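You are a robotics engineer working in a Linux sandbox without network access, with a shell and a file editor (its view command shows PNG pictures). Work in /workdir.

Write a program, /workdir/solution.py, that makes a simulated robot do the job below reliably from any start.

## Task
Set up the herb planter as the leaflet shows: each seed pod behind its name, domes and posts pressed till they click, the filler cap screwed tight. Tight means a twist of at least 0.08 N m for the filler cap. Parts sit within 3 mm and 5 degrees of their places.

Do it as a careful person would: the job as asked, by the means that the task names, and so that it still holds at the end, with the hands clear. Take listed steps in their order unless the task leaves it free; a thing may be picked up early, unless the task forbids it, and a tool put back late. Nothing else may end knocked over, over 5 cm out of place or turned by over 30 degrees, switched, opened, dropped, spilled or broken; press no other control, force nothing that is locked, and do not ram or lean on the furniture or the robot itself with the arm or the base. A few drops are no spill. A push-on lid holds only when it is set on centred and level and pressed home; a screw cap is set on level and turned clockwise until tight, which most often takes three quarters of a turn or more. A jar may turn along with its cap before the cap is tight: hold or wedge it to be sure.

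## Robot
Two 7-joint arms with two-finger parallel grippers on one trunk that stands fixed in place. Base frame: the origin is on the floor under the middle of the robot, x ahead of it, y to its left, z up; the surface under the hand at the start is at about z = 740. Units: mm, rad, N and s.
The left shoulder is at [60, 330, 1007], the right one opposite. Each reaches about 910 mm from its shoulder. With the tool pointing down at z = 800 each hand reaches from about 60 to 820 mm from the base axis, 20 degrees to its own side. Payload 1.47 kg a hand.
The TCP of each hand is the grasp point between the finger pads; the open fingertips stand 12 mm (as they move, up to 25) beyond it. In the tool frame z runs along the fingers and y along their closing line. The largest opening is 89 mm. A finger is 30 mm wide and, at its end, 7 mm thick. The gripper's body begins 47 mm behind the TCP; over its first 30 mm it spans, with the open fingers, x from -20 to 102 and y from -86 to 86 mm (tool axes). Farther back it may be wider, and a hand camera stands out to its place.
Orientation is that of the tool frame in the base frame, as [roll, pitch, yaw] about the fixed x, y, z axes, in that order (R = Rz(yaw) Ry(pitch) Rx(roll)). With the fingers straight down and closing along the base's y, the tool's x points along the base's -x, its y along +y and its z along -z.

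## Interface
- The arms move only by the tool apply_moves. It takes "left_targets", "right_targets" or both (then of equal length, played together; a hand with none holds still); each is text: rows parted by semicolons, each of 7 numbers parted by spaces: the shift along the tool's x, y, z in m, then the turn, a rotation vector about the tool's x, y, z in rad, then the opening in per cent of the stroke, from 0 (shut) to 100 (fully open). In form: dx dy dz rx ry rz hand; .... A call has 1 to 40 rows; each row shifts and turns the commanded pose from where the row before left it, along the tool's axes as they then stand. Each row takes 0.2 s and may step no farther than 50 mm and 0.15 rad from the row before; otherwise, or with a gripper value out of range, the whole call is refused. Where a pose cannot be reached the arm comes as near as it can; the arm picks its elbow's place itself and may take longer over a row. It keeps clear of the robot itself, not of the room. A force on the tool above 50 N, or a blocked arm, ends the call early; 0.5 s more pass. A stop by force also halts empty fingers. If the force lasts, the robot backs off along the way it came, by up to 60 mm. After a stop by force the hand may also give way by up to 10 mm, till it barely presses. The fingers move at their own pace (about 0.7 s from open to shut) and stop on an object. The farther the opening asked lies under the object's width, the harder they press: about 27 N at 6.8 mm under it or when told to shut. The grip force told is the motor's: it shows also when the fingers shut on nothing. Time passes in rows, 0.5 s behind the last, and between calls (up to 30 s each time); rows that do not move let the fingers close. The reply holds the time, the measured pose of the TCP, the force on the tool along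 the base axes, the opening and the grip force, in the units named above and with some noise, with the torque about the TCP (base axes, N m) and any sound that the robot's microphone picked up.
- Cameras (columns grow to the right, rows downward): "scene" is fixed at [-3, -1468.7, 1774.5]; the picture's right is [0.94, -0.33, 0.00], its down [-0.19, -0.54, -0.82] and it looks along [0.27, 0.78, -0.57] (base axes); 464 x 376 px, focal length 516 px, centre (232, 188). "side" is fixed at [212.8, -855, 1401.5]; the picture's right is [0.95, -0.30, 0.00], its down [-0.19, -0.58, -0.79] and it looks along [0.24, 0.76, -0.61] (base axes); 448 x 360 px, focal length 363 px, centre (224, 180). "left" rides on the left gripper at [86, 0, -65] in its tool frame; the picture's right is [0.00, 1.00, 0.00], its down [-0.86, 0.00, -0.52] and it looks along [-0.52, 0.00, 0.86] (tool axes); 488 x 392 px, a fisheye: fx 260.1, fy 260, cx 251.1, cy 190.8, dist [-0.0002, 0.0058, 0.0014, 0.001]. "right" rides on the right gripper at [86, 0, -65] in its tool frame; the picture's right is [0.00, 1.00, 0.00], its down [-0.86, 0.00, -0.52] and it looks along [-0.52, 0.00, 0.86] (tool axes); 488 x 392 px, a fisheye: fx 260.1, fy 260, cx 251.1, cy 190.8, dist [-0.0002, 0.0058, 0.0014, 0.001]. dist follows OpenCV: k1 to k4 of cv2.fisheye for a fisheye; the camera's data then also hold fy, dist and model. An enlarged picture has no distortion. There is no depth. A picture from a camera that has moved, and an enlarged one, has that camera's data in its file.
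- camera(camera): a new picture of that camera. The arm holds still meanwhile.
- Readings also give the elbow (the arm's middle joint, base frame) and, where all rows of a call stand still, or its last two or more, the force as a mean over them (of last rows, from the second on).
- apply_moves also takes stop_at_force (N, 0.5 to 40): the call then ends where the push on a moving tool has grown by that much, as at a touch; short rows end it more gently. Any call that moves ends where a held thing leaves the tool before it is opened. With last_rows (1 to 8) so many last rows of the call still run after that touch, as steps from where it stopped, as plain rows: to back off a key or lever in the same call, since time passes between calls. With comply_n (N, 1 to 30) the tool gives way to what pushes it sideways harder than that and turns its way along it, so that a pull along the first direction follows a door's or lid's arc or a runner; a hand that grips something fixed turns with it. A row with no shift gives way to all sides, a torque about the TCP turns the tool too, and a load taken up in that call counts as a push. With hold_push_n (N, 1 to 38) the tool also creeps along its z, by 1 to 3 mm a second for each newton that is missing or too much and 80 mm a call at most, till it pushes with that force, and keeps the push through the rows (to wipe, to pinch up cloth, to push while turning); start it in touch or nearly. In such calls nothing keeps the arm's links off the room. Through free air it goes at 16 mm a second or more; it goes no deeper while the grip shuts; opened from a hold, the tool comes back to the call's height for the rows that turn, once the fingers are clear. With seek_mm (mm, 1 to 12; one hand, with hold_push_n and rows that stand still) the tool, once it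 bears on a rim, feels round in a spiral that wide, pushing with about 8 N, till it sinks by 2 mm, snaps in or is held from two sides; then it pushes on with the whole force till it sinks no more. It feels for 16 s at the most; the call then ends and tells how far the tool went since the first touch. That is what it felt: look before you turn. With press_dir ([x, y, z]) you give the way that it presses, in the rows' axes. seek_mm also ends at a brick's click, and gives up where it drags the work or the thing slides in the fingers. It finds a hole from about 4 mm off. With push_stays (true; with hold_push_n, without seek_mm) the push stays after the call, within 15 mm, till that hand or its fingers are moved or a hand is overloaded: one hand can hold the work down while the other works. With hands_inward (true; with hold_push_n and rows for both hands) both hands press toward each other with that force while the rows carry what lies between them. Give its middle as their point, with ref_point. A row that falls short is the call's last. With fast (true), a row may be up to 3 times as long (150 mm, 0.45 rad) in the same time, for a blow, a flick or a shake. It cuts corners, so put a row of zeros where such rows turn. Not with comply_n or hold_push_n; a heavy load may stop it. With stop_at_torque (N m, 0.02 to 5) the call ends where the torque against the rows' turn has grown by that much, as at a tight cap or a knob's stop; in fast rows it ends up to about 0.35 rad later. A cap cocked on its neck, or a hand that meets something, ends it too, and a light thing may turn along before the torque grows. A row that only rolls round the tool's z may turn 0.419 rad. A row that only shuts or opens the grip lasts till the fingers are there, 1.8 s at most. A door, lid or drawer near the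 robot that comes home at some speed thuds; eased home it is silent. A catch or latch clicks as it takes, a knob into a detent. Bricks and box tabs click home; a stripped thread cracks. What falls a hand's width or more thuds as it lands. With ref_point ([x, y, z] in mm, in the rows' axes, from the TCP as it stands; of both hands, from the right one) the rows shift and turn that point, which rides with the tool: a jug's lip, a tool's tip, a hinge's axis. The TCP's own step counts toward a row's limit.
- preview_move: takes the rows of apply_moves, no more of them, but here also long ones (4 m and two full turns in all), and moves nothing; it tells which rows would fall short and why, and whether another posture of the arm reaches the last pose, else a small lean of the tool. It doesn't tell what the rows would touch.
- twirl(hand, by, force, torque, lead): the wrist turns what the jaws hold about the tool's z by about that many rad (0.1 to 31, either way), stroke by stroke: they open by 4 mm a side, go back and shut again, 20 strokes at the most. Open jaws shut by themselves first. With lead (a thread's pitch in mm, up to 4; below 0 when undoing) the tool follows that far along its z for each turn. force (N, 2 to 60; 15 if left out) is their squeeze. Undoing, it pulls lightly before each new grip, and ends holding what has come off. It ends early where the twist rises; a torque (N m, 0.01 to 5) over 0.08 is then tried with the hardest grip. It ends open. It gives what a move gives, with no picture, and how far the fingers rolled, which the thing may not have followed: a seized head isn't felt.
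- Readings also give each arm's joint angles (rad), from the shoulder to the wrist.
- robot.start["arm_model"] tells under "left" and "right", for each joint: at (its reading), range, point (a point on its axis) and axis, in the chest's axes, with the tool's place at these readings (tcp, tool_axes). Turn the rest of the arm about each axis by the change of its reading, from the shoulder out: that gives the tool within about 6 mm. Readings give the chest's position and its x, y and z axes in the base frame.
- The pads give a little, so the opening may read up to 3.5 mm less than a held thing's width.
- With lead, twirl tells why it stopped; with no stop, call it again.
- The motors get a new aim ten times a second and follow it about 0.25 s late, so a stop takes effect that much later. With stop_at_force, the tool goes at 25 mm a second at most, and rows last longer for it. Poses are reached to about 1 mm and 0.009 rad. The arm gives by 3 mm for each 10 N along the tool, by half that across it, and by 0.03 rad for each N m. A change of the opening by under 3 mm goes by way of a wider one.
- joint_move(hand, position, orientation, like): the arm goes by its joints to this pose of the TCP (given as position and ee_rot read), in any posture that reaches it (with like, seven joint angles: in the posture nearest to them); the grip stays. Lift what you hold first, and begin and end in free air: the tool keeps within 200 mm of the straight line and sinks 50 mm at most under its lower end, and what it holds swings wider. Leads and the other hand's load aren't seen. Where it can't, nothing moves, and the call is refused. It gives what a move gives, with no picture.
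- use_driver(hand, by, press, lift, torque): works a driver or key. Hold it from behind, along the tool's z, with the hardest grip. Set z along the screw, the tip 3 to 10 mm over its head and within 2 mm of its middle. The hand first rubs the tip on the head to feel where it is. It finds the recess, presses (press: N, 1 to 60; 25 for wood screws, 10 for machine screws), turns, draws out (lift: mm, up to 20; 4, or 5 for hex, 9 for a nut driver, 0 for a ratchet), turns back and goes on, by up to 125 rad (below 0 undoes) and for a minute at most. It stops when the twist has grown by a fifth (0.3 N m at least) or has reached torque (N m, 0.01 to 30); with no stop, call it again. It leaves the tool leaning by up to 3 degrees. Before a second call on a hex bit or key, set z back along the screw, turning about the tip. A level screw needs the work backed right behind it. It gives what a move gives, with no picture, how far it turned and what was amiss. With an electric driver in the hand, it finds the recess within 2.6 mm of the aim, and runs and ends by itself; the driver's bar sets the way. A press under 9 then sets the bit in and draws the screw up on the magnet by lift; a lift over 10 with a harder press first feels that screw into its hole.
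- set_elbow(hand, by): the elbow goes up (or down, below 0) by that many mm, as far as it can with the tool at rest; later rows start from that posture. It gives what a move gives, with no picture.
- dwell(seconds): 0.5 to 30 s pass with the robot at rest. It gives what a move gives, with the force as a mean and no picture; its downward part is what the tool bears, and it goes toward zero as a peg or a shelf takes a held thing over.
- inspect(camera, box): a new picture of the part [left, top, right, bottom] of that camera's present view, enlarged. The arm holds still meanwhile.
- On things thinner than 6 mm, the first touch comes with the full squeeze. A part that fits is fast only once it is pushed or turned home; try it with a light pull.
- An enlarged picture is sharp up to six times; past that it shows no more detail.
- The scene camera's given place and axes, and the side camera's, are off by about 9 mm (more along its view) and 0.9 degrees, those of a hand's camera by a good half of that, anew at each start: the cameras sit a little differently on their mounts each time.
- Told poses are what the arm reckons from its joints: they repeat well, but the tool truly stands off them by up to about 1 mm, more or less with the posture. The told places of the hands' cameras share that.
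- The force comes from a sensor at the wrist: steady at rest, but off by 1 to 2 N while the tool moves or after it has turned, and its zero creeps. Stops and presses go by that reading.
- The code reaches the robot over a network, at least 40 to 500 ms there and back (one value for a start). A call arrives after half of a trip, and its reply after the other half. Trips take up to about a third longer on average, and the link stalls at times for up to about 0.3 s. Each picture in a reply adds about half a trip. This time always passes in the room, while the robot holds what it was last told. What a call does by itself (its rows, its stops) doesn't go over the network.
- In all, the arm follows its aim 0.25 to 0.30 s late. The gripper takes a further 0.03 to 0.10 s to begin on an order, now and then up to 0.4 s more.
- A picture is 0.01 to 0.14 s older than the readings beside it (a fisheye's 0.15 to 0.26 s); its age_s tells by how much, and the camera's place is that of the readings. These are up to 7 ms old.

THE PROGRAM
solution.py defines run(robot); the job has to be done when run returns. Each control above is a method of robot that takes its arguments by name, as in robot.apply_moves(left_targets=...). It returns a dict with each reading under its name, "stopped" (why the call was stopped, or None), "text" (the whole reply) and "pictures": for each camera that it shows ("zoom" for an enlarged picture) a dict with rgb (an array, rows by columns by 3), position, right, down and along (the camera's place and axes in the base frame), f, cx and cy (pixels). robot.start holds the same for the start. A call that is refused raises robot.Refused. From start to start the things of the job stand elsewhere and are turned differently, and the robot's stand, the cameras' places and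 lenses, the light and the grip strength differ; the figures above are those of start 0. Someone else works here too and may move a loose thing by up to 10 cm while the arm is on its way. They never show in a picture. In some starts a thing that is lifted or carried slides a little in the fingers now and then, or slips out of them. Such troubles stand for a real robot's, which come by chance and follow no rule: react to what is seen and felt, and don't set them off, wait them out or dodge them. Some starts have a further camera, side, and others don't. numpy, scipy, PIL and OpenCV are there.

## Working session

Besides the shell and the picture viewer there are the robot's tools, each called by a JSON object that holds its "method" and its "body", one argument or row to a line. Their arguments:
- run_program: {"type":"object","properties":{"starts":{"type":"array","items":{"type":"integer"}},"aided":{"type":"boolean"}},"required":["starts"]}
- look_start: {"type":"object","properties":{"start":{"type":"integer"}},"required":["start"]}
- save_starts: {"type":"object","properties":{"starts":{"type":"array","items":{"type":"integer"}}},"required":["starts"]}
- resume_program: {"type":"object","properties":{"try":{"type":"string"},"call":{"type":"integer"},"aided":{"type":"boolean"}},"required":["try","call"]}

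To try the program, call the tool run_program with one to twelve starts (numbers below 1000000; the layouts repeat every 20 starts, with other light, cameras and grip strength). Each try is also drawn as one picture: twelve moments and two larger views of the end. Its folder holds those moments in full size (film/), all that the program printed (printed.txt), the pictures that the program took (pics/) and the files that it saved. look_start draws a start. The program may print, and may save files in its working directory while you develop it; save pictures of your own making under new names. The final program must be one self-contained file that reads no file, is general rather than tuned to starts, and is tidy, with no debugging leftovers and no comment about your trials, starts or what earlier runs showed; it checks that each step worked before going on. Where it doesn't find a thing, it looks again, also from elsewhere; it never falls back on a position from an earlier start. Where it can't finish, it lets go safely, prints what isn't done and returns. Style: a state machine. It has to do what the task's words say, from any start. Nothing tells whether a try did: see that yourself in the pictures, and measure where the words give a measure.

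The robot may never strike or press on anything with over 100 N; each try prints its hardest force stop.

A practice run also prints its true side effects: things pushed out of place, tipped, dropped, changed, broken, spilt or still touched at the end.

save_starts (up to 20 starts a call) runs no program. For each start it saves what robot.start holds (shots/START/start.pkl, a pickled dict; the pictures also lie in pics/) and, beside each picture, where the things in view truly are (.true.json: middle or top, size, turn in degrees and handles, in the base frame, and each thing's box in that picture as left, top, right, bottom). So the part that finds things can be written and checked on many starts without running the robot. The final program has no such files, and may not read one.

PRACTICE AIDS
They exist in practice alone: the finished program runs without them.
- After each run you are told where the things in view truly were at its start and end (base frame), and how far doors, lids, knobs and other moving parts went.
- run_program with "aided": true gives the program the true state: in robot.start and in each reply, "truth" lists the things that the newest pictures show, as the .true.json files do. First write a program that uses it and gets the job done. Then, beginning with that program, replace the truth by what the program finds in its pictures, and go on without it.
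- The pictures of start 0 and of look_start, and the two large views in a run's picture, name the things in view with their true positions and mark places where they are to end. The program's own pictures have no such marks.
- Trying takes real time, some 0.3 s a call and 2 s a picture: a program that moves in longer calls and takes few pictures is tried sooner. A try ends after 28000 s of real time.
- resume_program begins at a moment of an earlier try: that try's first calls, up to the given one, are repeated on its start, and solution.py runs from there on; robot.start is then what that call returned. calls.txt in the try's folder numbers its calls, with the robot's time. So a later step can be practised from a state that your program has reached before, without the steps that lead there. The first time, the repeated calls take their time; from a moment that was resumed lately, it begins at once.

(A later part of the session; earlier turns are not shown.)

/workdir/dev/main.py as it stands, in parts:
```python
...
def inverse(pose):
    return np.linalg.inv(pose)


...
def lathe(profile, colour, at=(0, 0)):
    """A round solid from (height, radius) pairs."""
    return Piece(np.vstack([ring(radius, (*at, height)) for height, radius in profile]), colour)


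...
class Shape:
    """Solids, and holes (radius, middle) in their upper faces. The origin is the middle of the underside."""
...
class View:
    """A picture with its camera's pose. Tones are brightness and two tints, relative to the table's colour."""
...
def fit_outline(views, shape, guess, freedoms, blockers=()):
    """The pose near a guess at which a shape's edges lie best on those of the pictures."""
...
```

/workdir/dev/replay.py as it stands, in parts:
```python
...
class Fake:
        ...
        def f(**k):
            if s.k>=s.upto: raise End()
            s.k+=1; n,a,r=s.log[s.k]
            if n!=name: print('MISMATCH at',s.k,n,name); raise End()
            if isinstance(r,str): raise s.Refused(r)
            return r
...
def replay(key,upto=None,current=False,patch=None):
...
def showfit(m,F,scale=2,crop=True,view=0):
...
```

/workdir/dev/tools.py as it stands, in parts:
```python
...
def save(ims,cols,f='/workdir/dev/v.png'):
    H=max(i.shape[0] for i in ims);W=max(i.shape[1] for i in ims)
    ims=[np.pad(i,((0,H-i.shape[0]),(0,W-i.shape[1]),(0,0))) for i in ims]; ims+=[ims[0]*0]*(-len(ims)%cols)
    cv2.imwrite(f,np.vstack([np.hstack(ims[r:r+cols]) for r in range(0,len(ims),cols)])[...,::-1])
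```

View /workdir/dev/v.png

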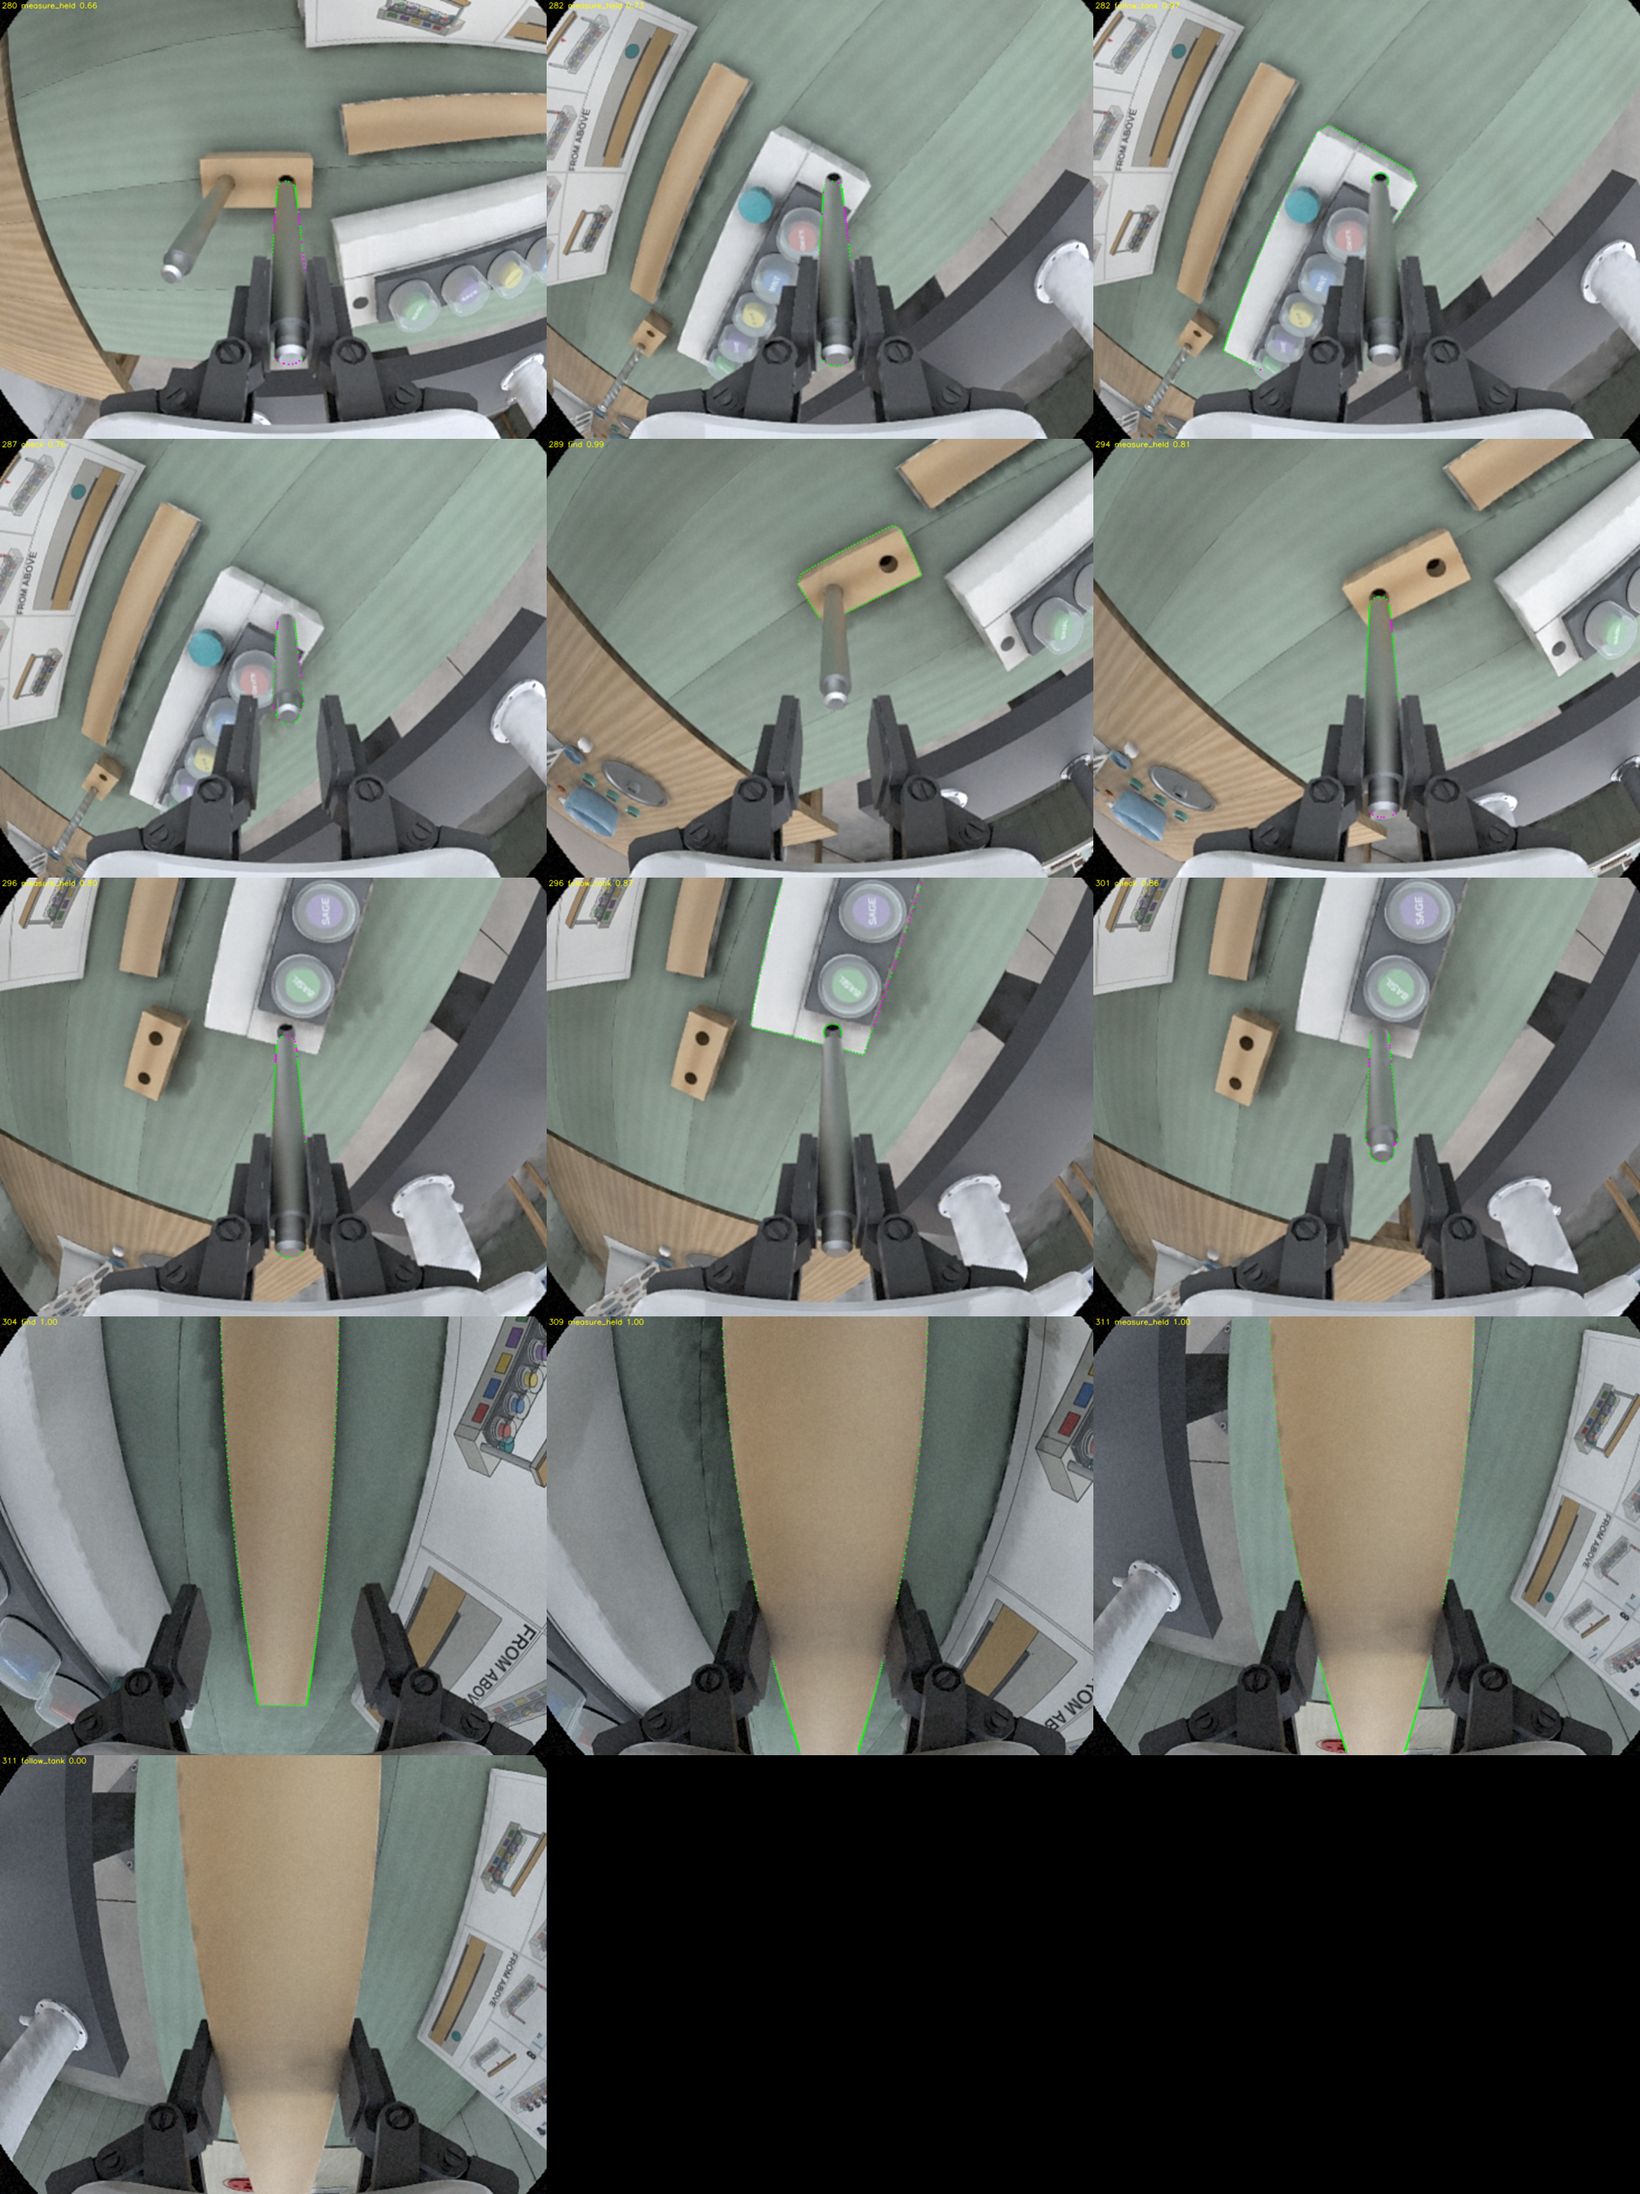

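```bash
cd /workdir/dev; cat > r4.py <<'EOF'
from replay import *
m,R,P,fits,views=replay('012_start0')
def mine(v):
    w=View(v.lens,v.tool,inverse(v.tool)@v.pose,v.width); w.tones=v.tones; return w
FS=[F for F in fits if F['shape'] is m.POST]
for top in (174,175,176,177,178):
  for ten in (12,14):
    sh=Shape([lathe([(0,6.5),(2,8),(top-ten,8)],'metal'),lathe([(top-ten,5.6),(top-2.5,5.6),(top,4.)],'metal')])
    r=[fit_outline([mine(v) for v in F['views']],sh,F['guess'],F['fr']) for F in FS]
    print(top,ten,[round(f.quality,2) for f in r],[round(f.amounts[2],1) for f in r])
ims=[]
for F in FS[2:4]+[F for F in fits if F['shape'] is m.DOME and F['k']>255][-4:]: ims.append(showfit(m,F,4))
ims=[cv2.resize(i,None,fx=min(1,600/max(i.shape[:2])),fy=min(1,600/max(i.shape[:2])),interpolation=cv2.INTER_AREA) for i in ims]
save(ims,3)
EOF
python r4.py | tail -10 | sed 's/np.float64//g'
```

```text
174 12 [(0.61), (0.67), (0.68), (0.85), (0.78), (0.82)] [(0.0), (-0.0), (0.6), (0.0), (-0.1), (0.7)]
174 14 [(0.64), (0.66), (0.66), (0.85), (0.76), (0.79)] [(-0.0), (-0.0), (0.9), (-0.0), (-0.1), (0.8)]
175 12 [(0.64), (0.69), (0.67), (0.89), (0.83), (0.84)] [(-0.0), (0.1), (-0.4), (0.0), (0.1), (-0.3)]
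175 14 [(0.62), (0.67), (0.71), (0.89), (0.8), (0.78)] [(-0.0), (0.1), (-0.1), (0.0), (0.1), (-0.1)]
176 12 [(0.61), (0.68), (0.71), (0.82), (0.75), (0.85)] [(-0.1), (-0.1), (-1.2), (-0.0), (-0.1), (-1.2)]
176 14 [(0.59), (0.64), (0.7), (0.81), (0.76), (0.78)] [(-0.0), (-0.0), (-1.0), (-0.0), (-0.1), (-1.1)]
177 12 [(0.65), (0.62), (0.69), (0.83), (0.7), (0.86)] [(-0.1), (-0.0), (-2.1), (-0.0), (-0.1), (-2.2)]
177 14 [(0.63), (0.66), (0.69), (0.83), (0.72), (0.8)] [(-0.0), (-0.0), (-2.0), (0.0), (-0.0), (-2.0)]
178 12 [(0.66), (0.72), (0.69), (0.83), (0.82), (0.85)] [(-0.0), (-0.4), (-3.0), (-0.1), (-0.4), (-3.2)]
178 14 [(0.66), (0.73), (0.66), (0.81), (0.8), (0.82)] [(-0.0), (-0.4), (-2.8), (-0.0), (-0.4), (-2.9)]
```

View /workdir/dev/v.png

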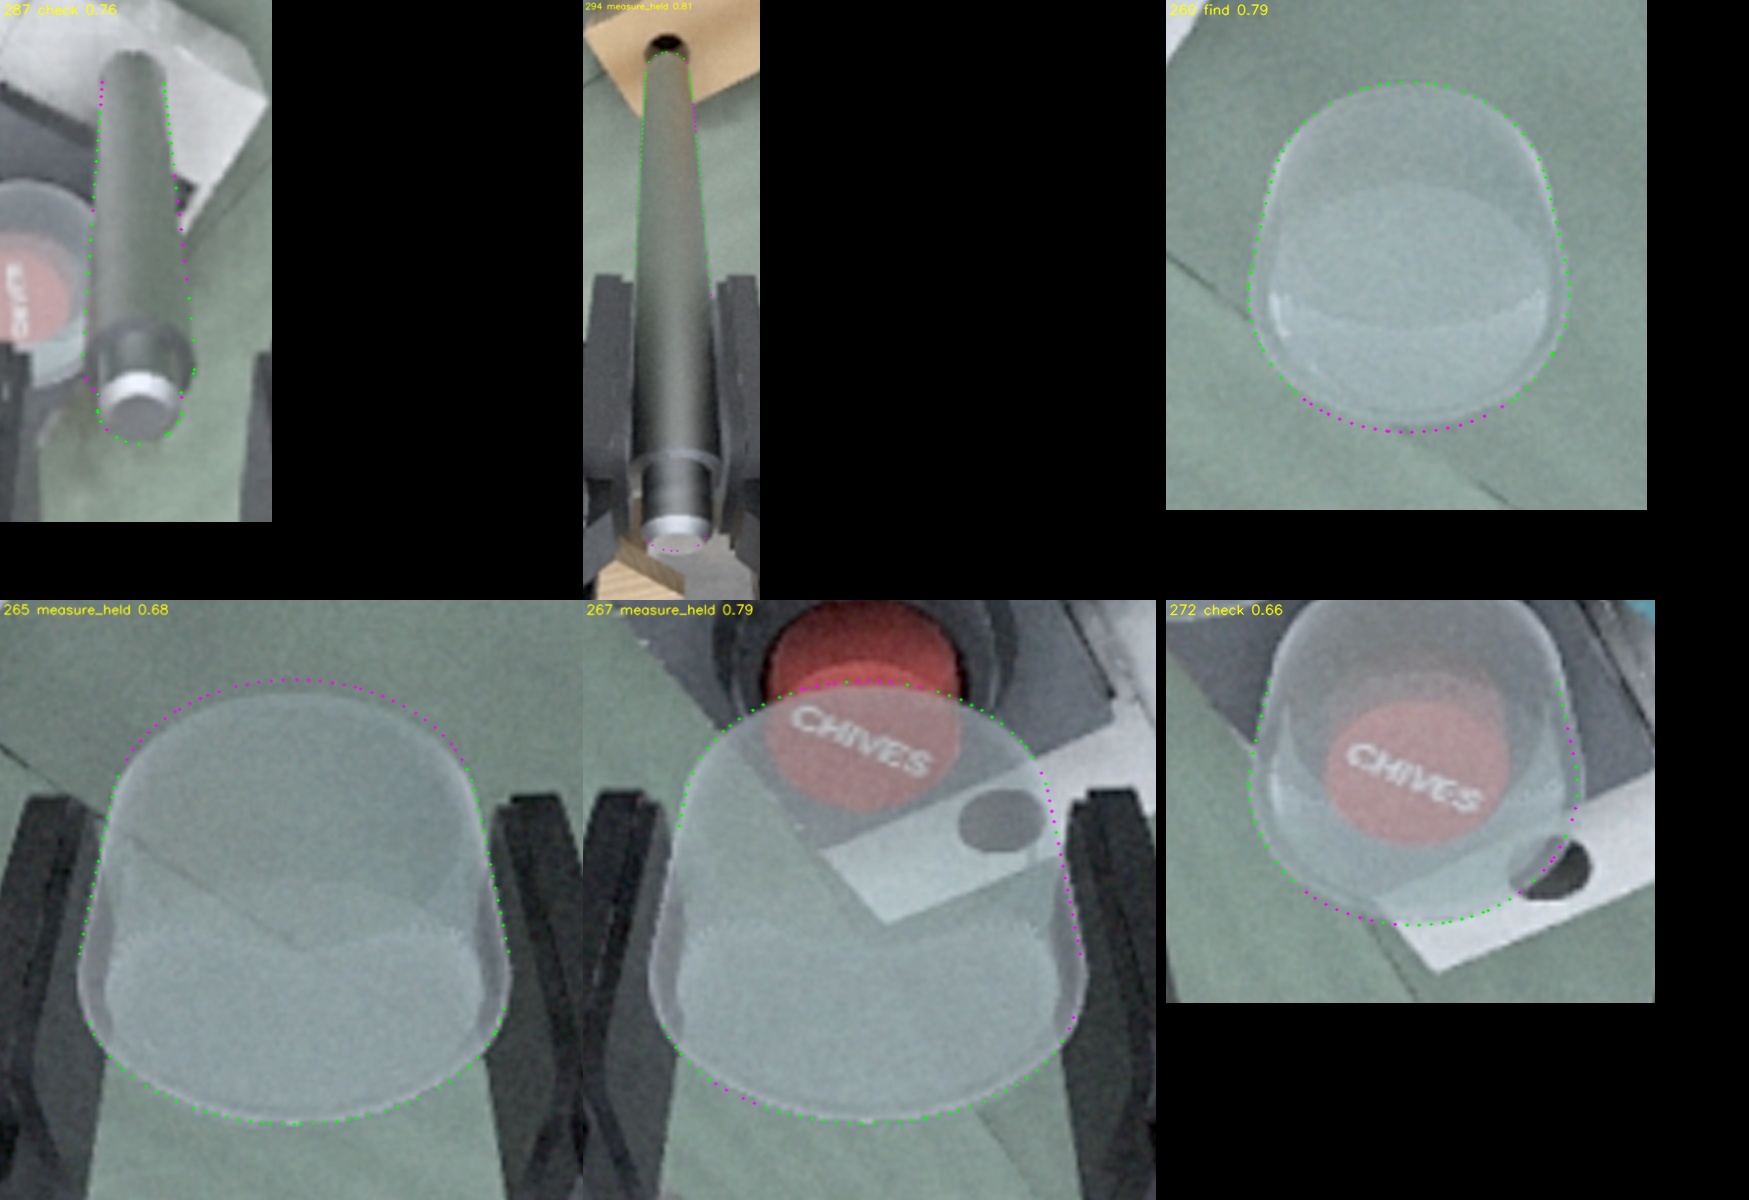

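```bash
cd /workdir; ls; ls dev dev/src; wc -l dev/src/*; cat dev/mk.sh; cat dev/hook.py
```

```text
__pycache__
dev
pics
runs
shots
solution.py
start0
dev:
base.py
cal007.pkl
cal007b.pkl
calls.py
col.py
dR.pkl
geo0.py
grip.py
hook.py
j.py
main.py
mk.sh
off.py
prof2.py
r1.py
r2.py
r3.py
r4.py
replay.py
sheet.py
sheet_left0.png
sheet_left1.png
sheet_right0.png
sheet_right1.png
sheet_scene0.png
sheet_scene1.png
src
st.py
t1.py
t10.py
t11.py
t12.py
t2.py
t3.py
t4.py
t5.py
t6.py
t7.py
t8.py
t9.py
tankfit.py
tankfit2.py
tankfit3.py
tools.py
v.png
v2.png
x_tank.pkl

dev/src:
a_shapes.py
b_vision.py
c_arm.py
d_scene.py
e_job.py
  256 dev/src/a_shapes.py
  317 dev/src/b_vision.py
  253 dev/src/c_arm.py
   94 dev/src/d_scene.py
  313 dev/src/e_job.py
 1233 total
cd /workdir/dev; cat src/*.py hook.py > ../solution.py
if [ -n "$1" ]; then echo "RESUME = ('$1', $2)" >> ../solution.py; else echo "RESUME = None" >> ../solution.py; fi
python -m py_compile ../solution.py


class _Rec:
    def __init__(self, robot, resume):
        import pickle
        self._r = robot; self.Refused = robot.Refused
        self.old = pickle.load(open('/workdir/runs/%s/log.pkl' % resume[0], 'rb'))[:resume[1] + 1] if resume else [('start', {}, robot.start)]
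        self.start = self.old[0][2]; self.log = [self.old[0]]
    def __getattr__(self, name):
        def f(**k):
            if len(self.log) < len(self.old):
                n, a, r = self.old[len(self.log)]
                assert n == name, ('replay mismatch', len(self.log), n, name)
                self.log.append((n, a, r))
                if len(self.log) == len(self.old): print('--- live')
                if isinstance(r, str): raise self.Refused(r)
                return r
            try:
                r = getattr(self._r, name)(**k)
            except self.Refused as e:
                self.log.append((name, k, str(e))); raise
            self.log.append((name, k, r))
            return r
        return f

_run = run
def run(robot):
    import pickle, time
    rec = _Rec(robot, RESUME); t = time.time()
    try:
        _run(rec)
    finally:
        print('real time', round(time.time() - t), 'cpu', round(time.process_time()), 'calls', len(rec.log))
        pickle.dump(rec.log, open('log.pkl', 'wb'))
```

```bash
cd /workdir/dev; cat src/a_shapes.py
```

```text
"""Sets up the herb planter in the leaflet's order: filler cap, deck, net pots, seed pods, domes, posts, lamp bar.

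The hand cameras are calibrated on the tank and on the fingers. Parts are found by their colour and measured by
fitting their outlines. A state machine takes each part through find, pick, carry, seat and check.
Units are mm, rad and N; poses are 4 x 4 matrices.
"""
import itertools
import math
from dataclasses import dataclass, field

import cv2
import numpy as np
from scipy.optimize import least_squares, linear_sum_assignment
from scipy.spatial import ConvexHull
from scipy.spatial.transform import Rotation

X, Y, Z = np.eye(3)
HANDS = ("right", "left")


class Trouble(Exception):
    """A step did not go as it should."""


# ---------------------------------------------------------------- poses

def frame(position=(0, 0, 0), turn=(0, 0, 0)):
    pose = np.eye(4)
    pose[:3, :3] = Rotation.from_rotvec(turn).as_matrix()
    pose[:3, 3] = position
    return pose


def inverse(pose):
    return np.linalg.inv(pose)


def place(pose, points):
    return np.asarray(points, float) @ pose[:3, :3].T + pose[:3, 3]


def shifted(pose, shift):
    return frame(shift) @ pose


def unit(vectors):
    return vectors / (np.linalg.norm(vectors, axis=-1, keepdims=True) + 1e-12)


def wrap(angle):
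    return (angle + math.pi) % math.tau - math.pi


def heading(pose):
    return math.atan2(pose[1, 0], pose[0, 0])


def tilt(pose):
    return math.acos(np.clip(pose[2, 2], -1, 1))


def turn_between(first, second):
    """The rotation vector, in the first pose's axes, that leads to the second."""
    return Rotation.from_matrix(first[:3, :3].T @ second[:3, :3]).as_rotvec()


# ---------------------------------------------------------------- shapes

# A colour is its red, green and blue relative to the table's, then the least and most light that falls on it.
COLOURS = {
    "white": (2.16, 1.93, 2.14, 0.72, 1.2),
    "paper": (1.80, 1.60, 1.78, 0.55, 1.3),
    "slate": (0.87, 0.82, 0.95, 0.55, 1.25),
    "black": (0.37, 0.34, 0.39, 0.1, 1.45),
    "peat": (0.42, 0.33, 0.35, 0.2, 1.4),
    "finger": (0.42, 0.38, 0.42, 0.1, 1.3),
    "wood": (1.58, 1.20, 1.02, 0.5, 1.25),
    "metal": (1.10, 1.00, 1.10, 0.6, 2.4),
    "clear": (1.65, 1.66, 1.90, 0.9, 1.1),
    "teal": (0.66, 1.25, 1.48, 0.5, 1.25),
    "basil": (0.90, 1.37, 0.90, 0.55, 1.25),
    "sage": (1.15, 0.74, 1.49, 0.55, 1.25),
    "thyme": (1.95, 1.50, 0.62, 0.55, 1.25),
    "mint": (0.70, 1.03, 1.80, 0.55, 1.25),
    "chives": (1.80, 0.64, 0.68, 0.55, 1.25),
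}
HERBS = ("basil", "sage", "thyme", "mint", "chives")


class Piece:
    """A convex solid of one colour."""

    def __init__(self, points, colour):
        hull = ConvexHull(points)
        self.colour = colour
        self.points = hull.points[hull.vertices]
        self.middle = self.points.mean(0)
        self.radius = np.linalg.norm(self.points - self.middle, axis=1).max()
        self.planes = np.unique(hull.equations.round(6), axis=0)
        face, corner = np.nonzero(hull.neighbors > np.arange(len(hull.neighbors))[:, None])
        self.sides = hull.equations[np.stack([face, hull.neighbors[face, corner]])]
        self.ends = hull.points[[hull.simplices[face, (corner + k) % 3] for k in (1, 2)]]

    def outline(self, eye, grain):
        """Points of the silhouette, about an angle `grain` apart, with their tangents and outward directions."""
        facing = self.sides[..., :3] @ eye + self.sides[..., 3] > 0
        first, second = self.ends[:, facing[0] != facing[1]]
        span = np.linalg.norm(unit(first - eye) - unit(second - eye), axis=1)
        marks = np.concatenate([[0], np.cumsum(span)])
        along = np.arange(grain / 2, marks[-1], grain)
        edge = np.searchsorted(marks, along) - 1
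        share = ((along - marks[edge]) / span[edge])[:, None]
        points = first[edge] + share * (second - first)[edge]
        tangents = unit(second - first)[edge]
        outward = unit(np.cross(tangents, points - eye))
        return points, tangents, outward * np.sign(((points - self.middle) * outward).sum(1))[:, None]

    def entry(self, eye, points):
        """Where the ray to each point enters the solid, as a share of the way to it; infinite where it misses."""
        rays = points - eye
        result = np.full(len(points), np.inf)
        toward = self.middle - eye
        near = toward @ toward - (rays @ toward) ** 2 / (rays * rays).sum(1) < self.radius ** 2
        if not near.any():
            return result
        slope = rays[near] @ self.planes[:, :3].T + 1e-12
        share = -(self.planes[:, :3] @ eye + self.planes[:, 3]) / slope
        enter = np.where(slope < 0, share, -np.inf).max(1)
        leave = np.where(slope > 0, share, np.inf).min(1)
        result[near] = np.where((enter < leave) & (leave > 0), enter, np.inf)
        return result


def block(xs, ys, zs, colour, bevel=0.0):
    corners = np.array(list(itertools.product(xs, ys, zs)), float)
    inward = -bevel * np.sign(corners - corners.mean(0))
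    return Piece(np.vstack([corners + inward * (1 - axis) for axis in np.eye(3)]), colour)


def ring(radius, middle, count=40):
    angles = np.arange(count) * math.tau / count
    return np.stack([np.cos(angles), np.sin(angles), 0 * angles], 1) * radius + middle


def lathe(profile, colour, at=(0, 0)):
    """A round solid from (height, radius) pairs."""
    return Piece(np.vstack([ring(radius, (*at, height)) for height, radius in profile]), colour)


@dataclass(eq=False)
class Shape:
    """Solids, and holes (radius, middle) in their upper faces. The origin is the middle of the underside."""
    pieces: list
    holes: list = field(default_factory=list)

    def __post_init__(self):
        self.points = np.vstack([piece.points for piece in self.pieces])
        self.low, self.high = self.points.min(0), self.points.max(0)
        self.height = self.high[2]
        self.middle, self.radius = (self.low + self.high) / 2, np.linalg.norm(self.high - self.low) / 2
        self.round = abs(self.high[0] - self.high[1]) < 1

    def edges(self, eye, grain):
        """The edges seen from `eye`: points, tangents, outward directions and the colours just inside."""
        found = []
        for piece in self.pieces:
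            points, tangents, outward = piece.outline(eye, grain)
            seen = np.ones(len(points), bool)
            for other in self.pieces:
                if other is not piece:
                    limit = np.inf if other.colour == piece.colour else 1
                    seen &= other.entry(eye, points + 0.6 * outward) >= limit
            found.append((points[seen], tangents[seen], outward[seen], [piece.colour] * seen.sum()))
        for radius, middle in self.holes:
            count = int(math.tau * radius / (grain * np.linalg.norm(eye - middle))) + 8
            points = ring(radius, middle, count)
            outward = unit(middle - points)
            seen = ((outward * unit(eye - points)).sum(1) < 0.2) & (eye[2] > middle[2])
            found.append((points[seen], np.cross(Z, outward)[seen], outward[seen],
                          [self.pieces[0].colour] * seen.sum()))
        return [np.concatenate([part[k] for part in found]) for k in range(4)]


# The tank's x runs from its name tags to its back, its y to the left.
TANK_TOP = 60.0
TROUGH_X = -20.66
NECK = (34.3, -115.0)
NECK_TOP = 70.9
POST_YS = (-172.0, 172.0)
SLOT_YS = (120.0, 60.0, 0.0, -60.0, -120.0)
TAG_HEIGHT = 40.0
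STAND_YS = (-28.0, 28.0)
POST_SHOULDER = 164.0

TANK = Shape([block((-55, 14), (-186, 186), (0, TANK_TOP), "white", 0.2),
              block((13, 55), (-186, 186), (0, TANK_TOP), "white", 0.9),
              lathe([(TANK_TOP - 1, 12.2), (NECK_TOP - 1, 12.2), (NECK_TOP, 11.2)], "white", NECK)],
             [(8.15, (TROUGH_X, y, TANK_TOP)) for y in POST_YS] + [(8.55, (*NECK, NECK_TOP))])
DECK = Shape([block((-29, 29), (-154, 154), (0, 16), "slate")], [(17.3, (0, y, 16)) for y in SLOT_YS])
BAR = Shape([block((-24, 24), (-186, 186), (13, 20), "wood", 1.0), block((-24, 24), (-186, 186), (0, 13), "metal")])
STAND = Shape([block((-23.4, 23.4), (-51.6, 51.6), (0, 33.3), "wood", 0.3)])
POST = Shape([lathe([(0, 6.5), (2, 8), (POST_SHOULDER, 8)], "metal"),
              lathe([(POST_SHOULDER, 5.6), (175.5, 5.6), (178, 4.0)], "metal")])
CAP = Shape([lathe([(0, 16.8), (15, 16.8)], "teal")])
POT = Shape([lathe([(0, 11.3), (1.5, 12.5), (42, 16.3)], "black"), lathe([(42, 23.5), (45, 23.5)], "black"),
             lathe([(45, 19.5), (52, 19.5), (53.5, 18)], "black")])
PODS = {herb: Shape([lathe([(47, 13.35), (62, 13.35), (63, 12.4)], herb),
                     lathe([(0, 8.6), (2, 9.7), (42, 13.2), (47, 13.2)], "peat")]) for herb in HERBS}
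DOME = Shape([lathe([(0, 23.4), (27, 23.4), (29.8, 22.2), (31, 19.5)], "clear")])
LEAFLET = Shape([Piece([(x + dx, y, z) for x, z in ((0, 1), (146, 266)) for dx in (0, 2) for y in (-210, 210)], "paper")])


@dataclass(eq=False)
class Thing:
    name: str
    shape: Shape
    pose: np.ndarray

    @property
    def position(self):
        return self.pose[:3, 3]


def fingertip(width):
    """How far the fingertips stand beyond the TCP: they swing on links."""
    return math.sqrt(55 ** 2 - (width / 2 - 8.5) ** 2) - 29.75


def gripper_boxes(width):
    """The hand as boxes (x, y and z ranges) in the tool frame."""
    half, tip = width / 2, fingertip(width)
    knuckle = 52 + 0.77 * half
    boxes = [((-26, 26), (-52, 52), (-85, -47)), ((-57, 40), (-52, 52), (-150, -83)),
             ((72, 108), (-16, 16), (-95, -54)), ((35, 80), (-8, 8), (-128, -88))]
    for side in (-1, 1):
        boxes += [((-16, 16), (side * half, side * (half + 7.5)), (tip - 16, tip)),
                  ((-16, 16), (side * half, side * (half + 12.5)), (tip - 42, tip - 16)),
                  ((-19, 19), (side * (half - 3), side * (half + 24)), (tip - 58, tip - 38)),
                  ((-10, 10), (side * 45, side * knuckle), (-90, tip - 58))]
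    return boxes


def finger_edges(width):
    """Points on the fingers' straight edges as the hand's camera sees them, in the form of Shape.edges."""
    half, tip = width / 2, fingertip(width)
    found = []
    for side in (-1, 1):
        for first, second, outward in (((-14.3, half, tip - 7), (-14.3, half, tip - 34), -X),
                                       ((-10, half, tip - 1.4), (10, half, tip - 1.4), Z),
                                       ((16, half + 7, tip - 4), (16, half + 7, tip - 13), Y),
                                       ((16, half + 8.1, tip - 19), (16, half + 8.1, tip - 34), Y)):
            points = np.linspace(first, second, 14) * (1, side, 1)
            found.append((points, np.tile(unit(points[-1] - points[0]), (14, 1)),
                          np.tile(outward * (1, side, 1), (14, 1)), ["finger"] * 14))
    return [np.concatenate([part[k] for part in found]) for k in range(4)]
```

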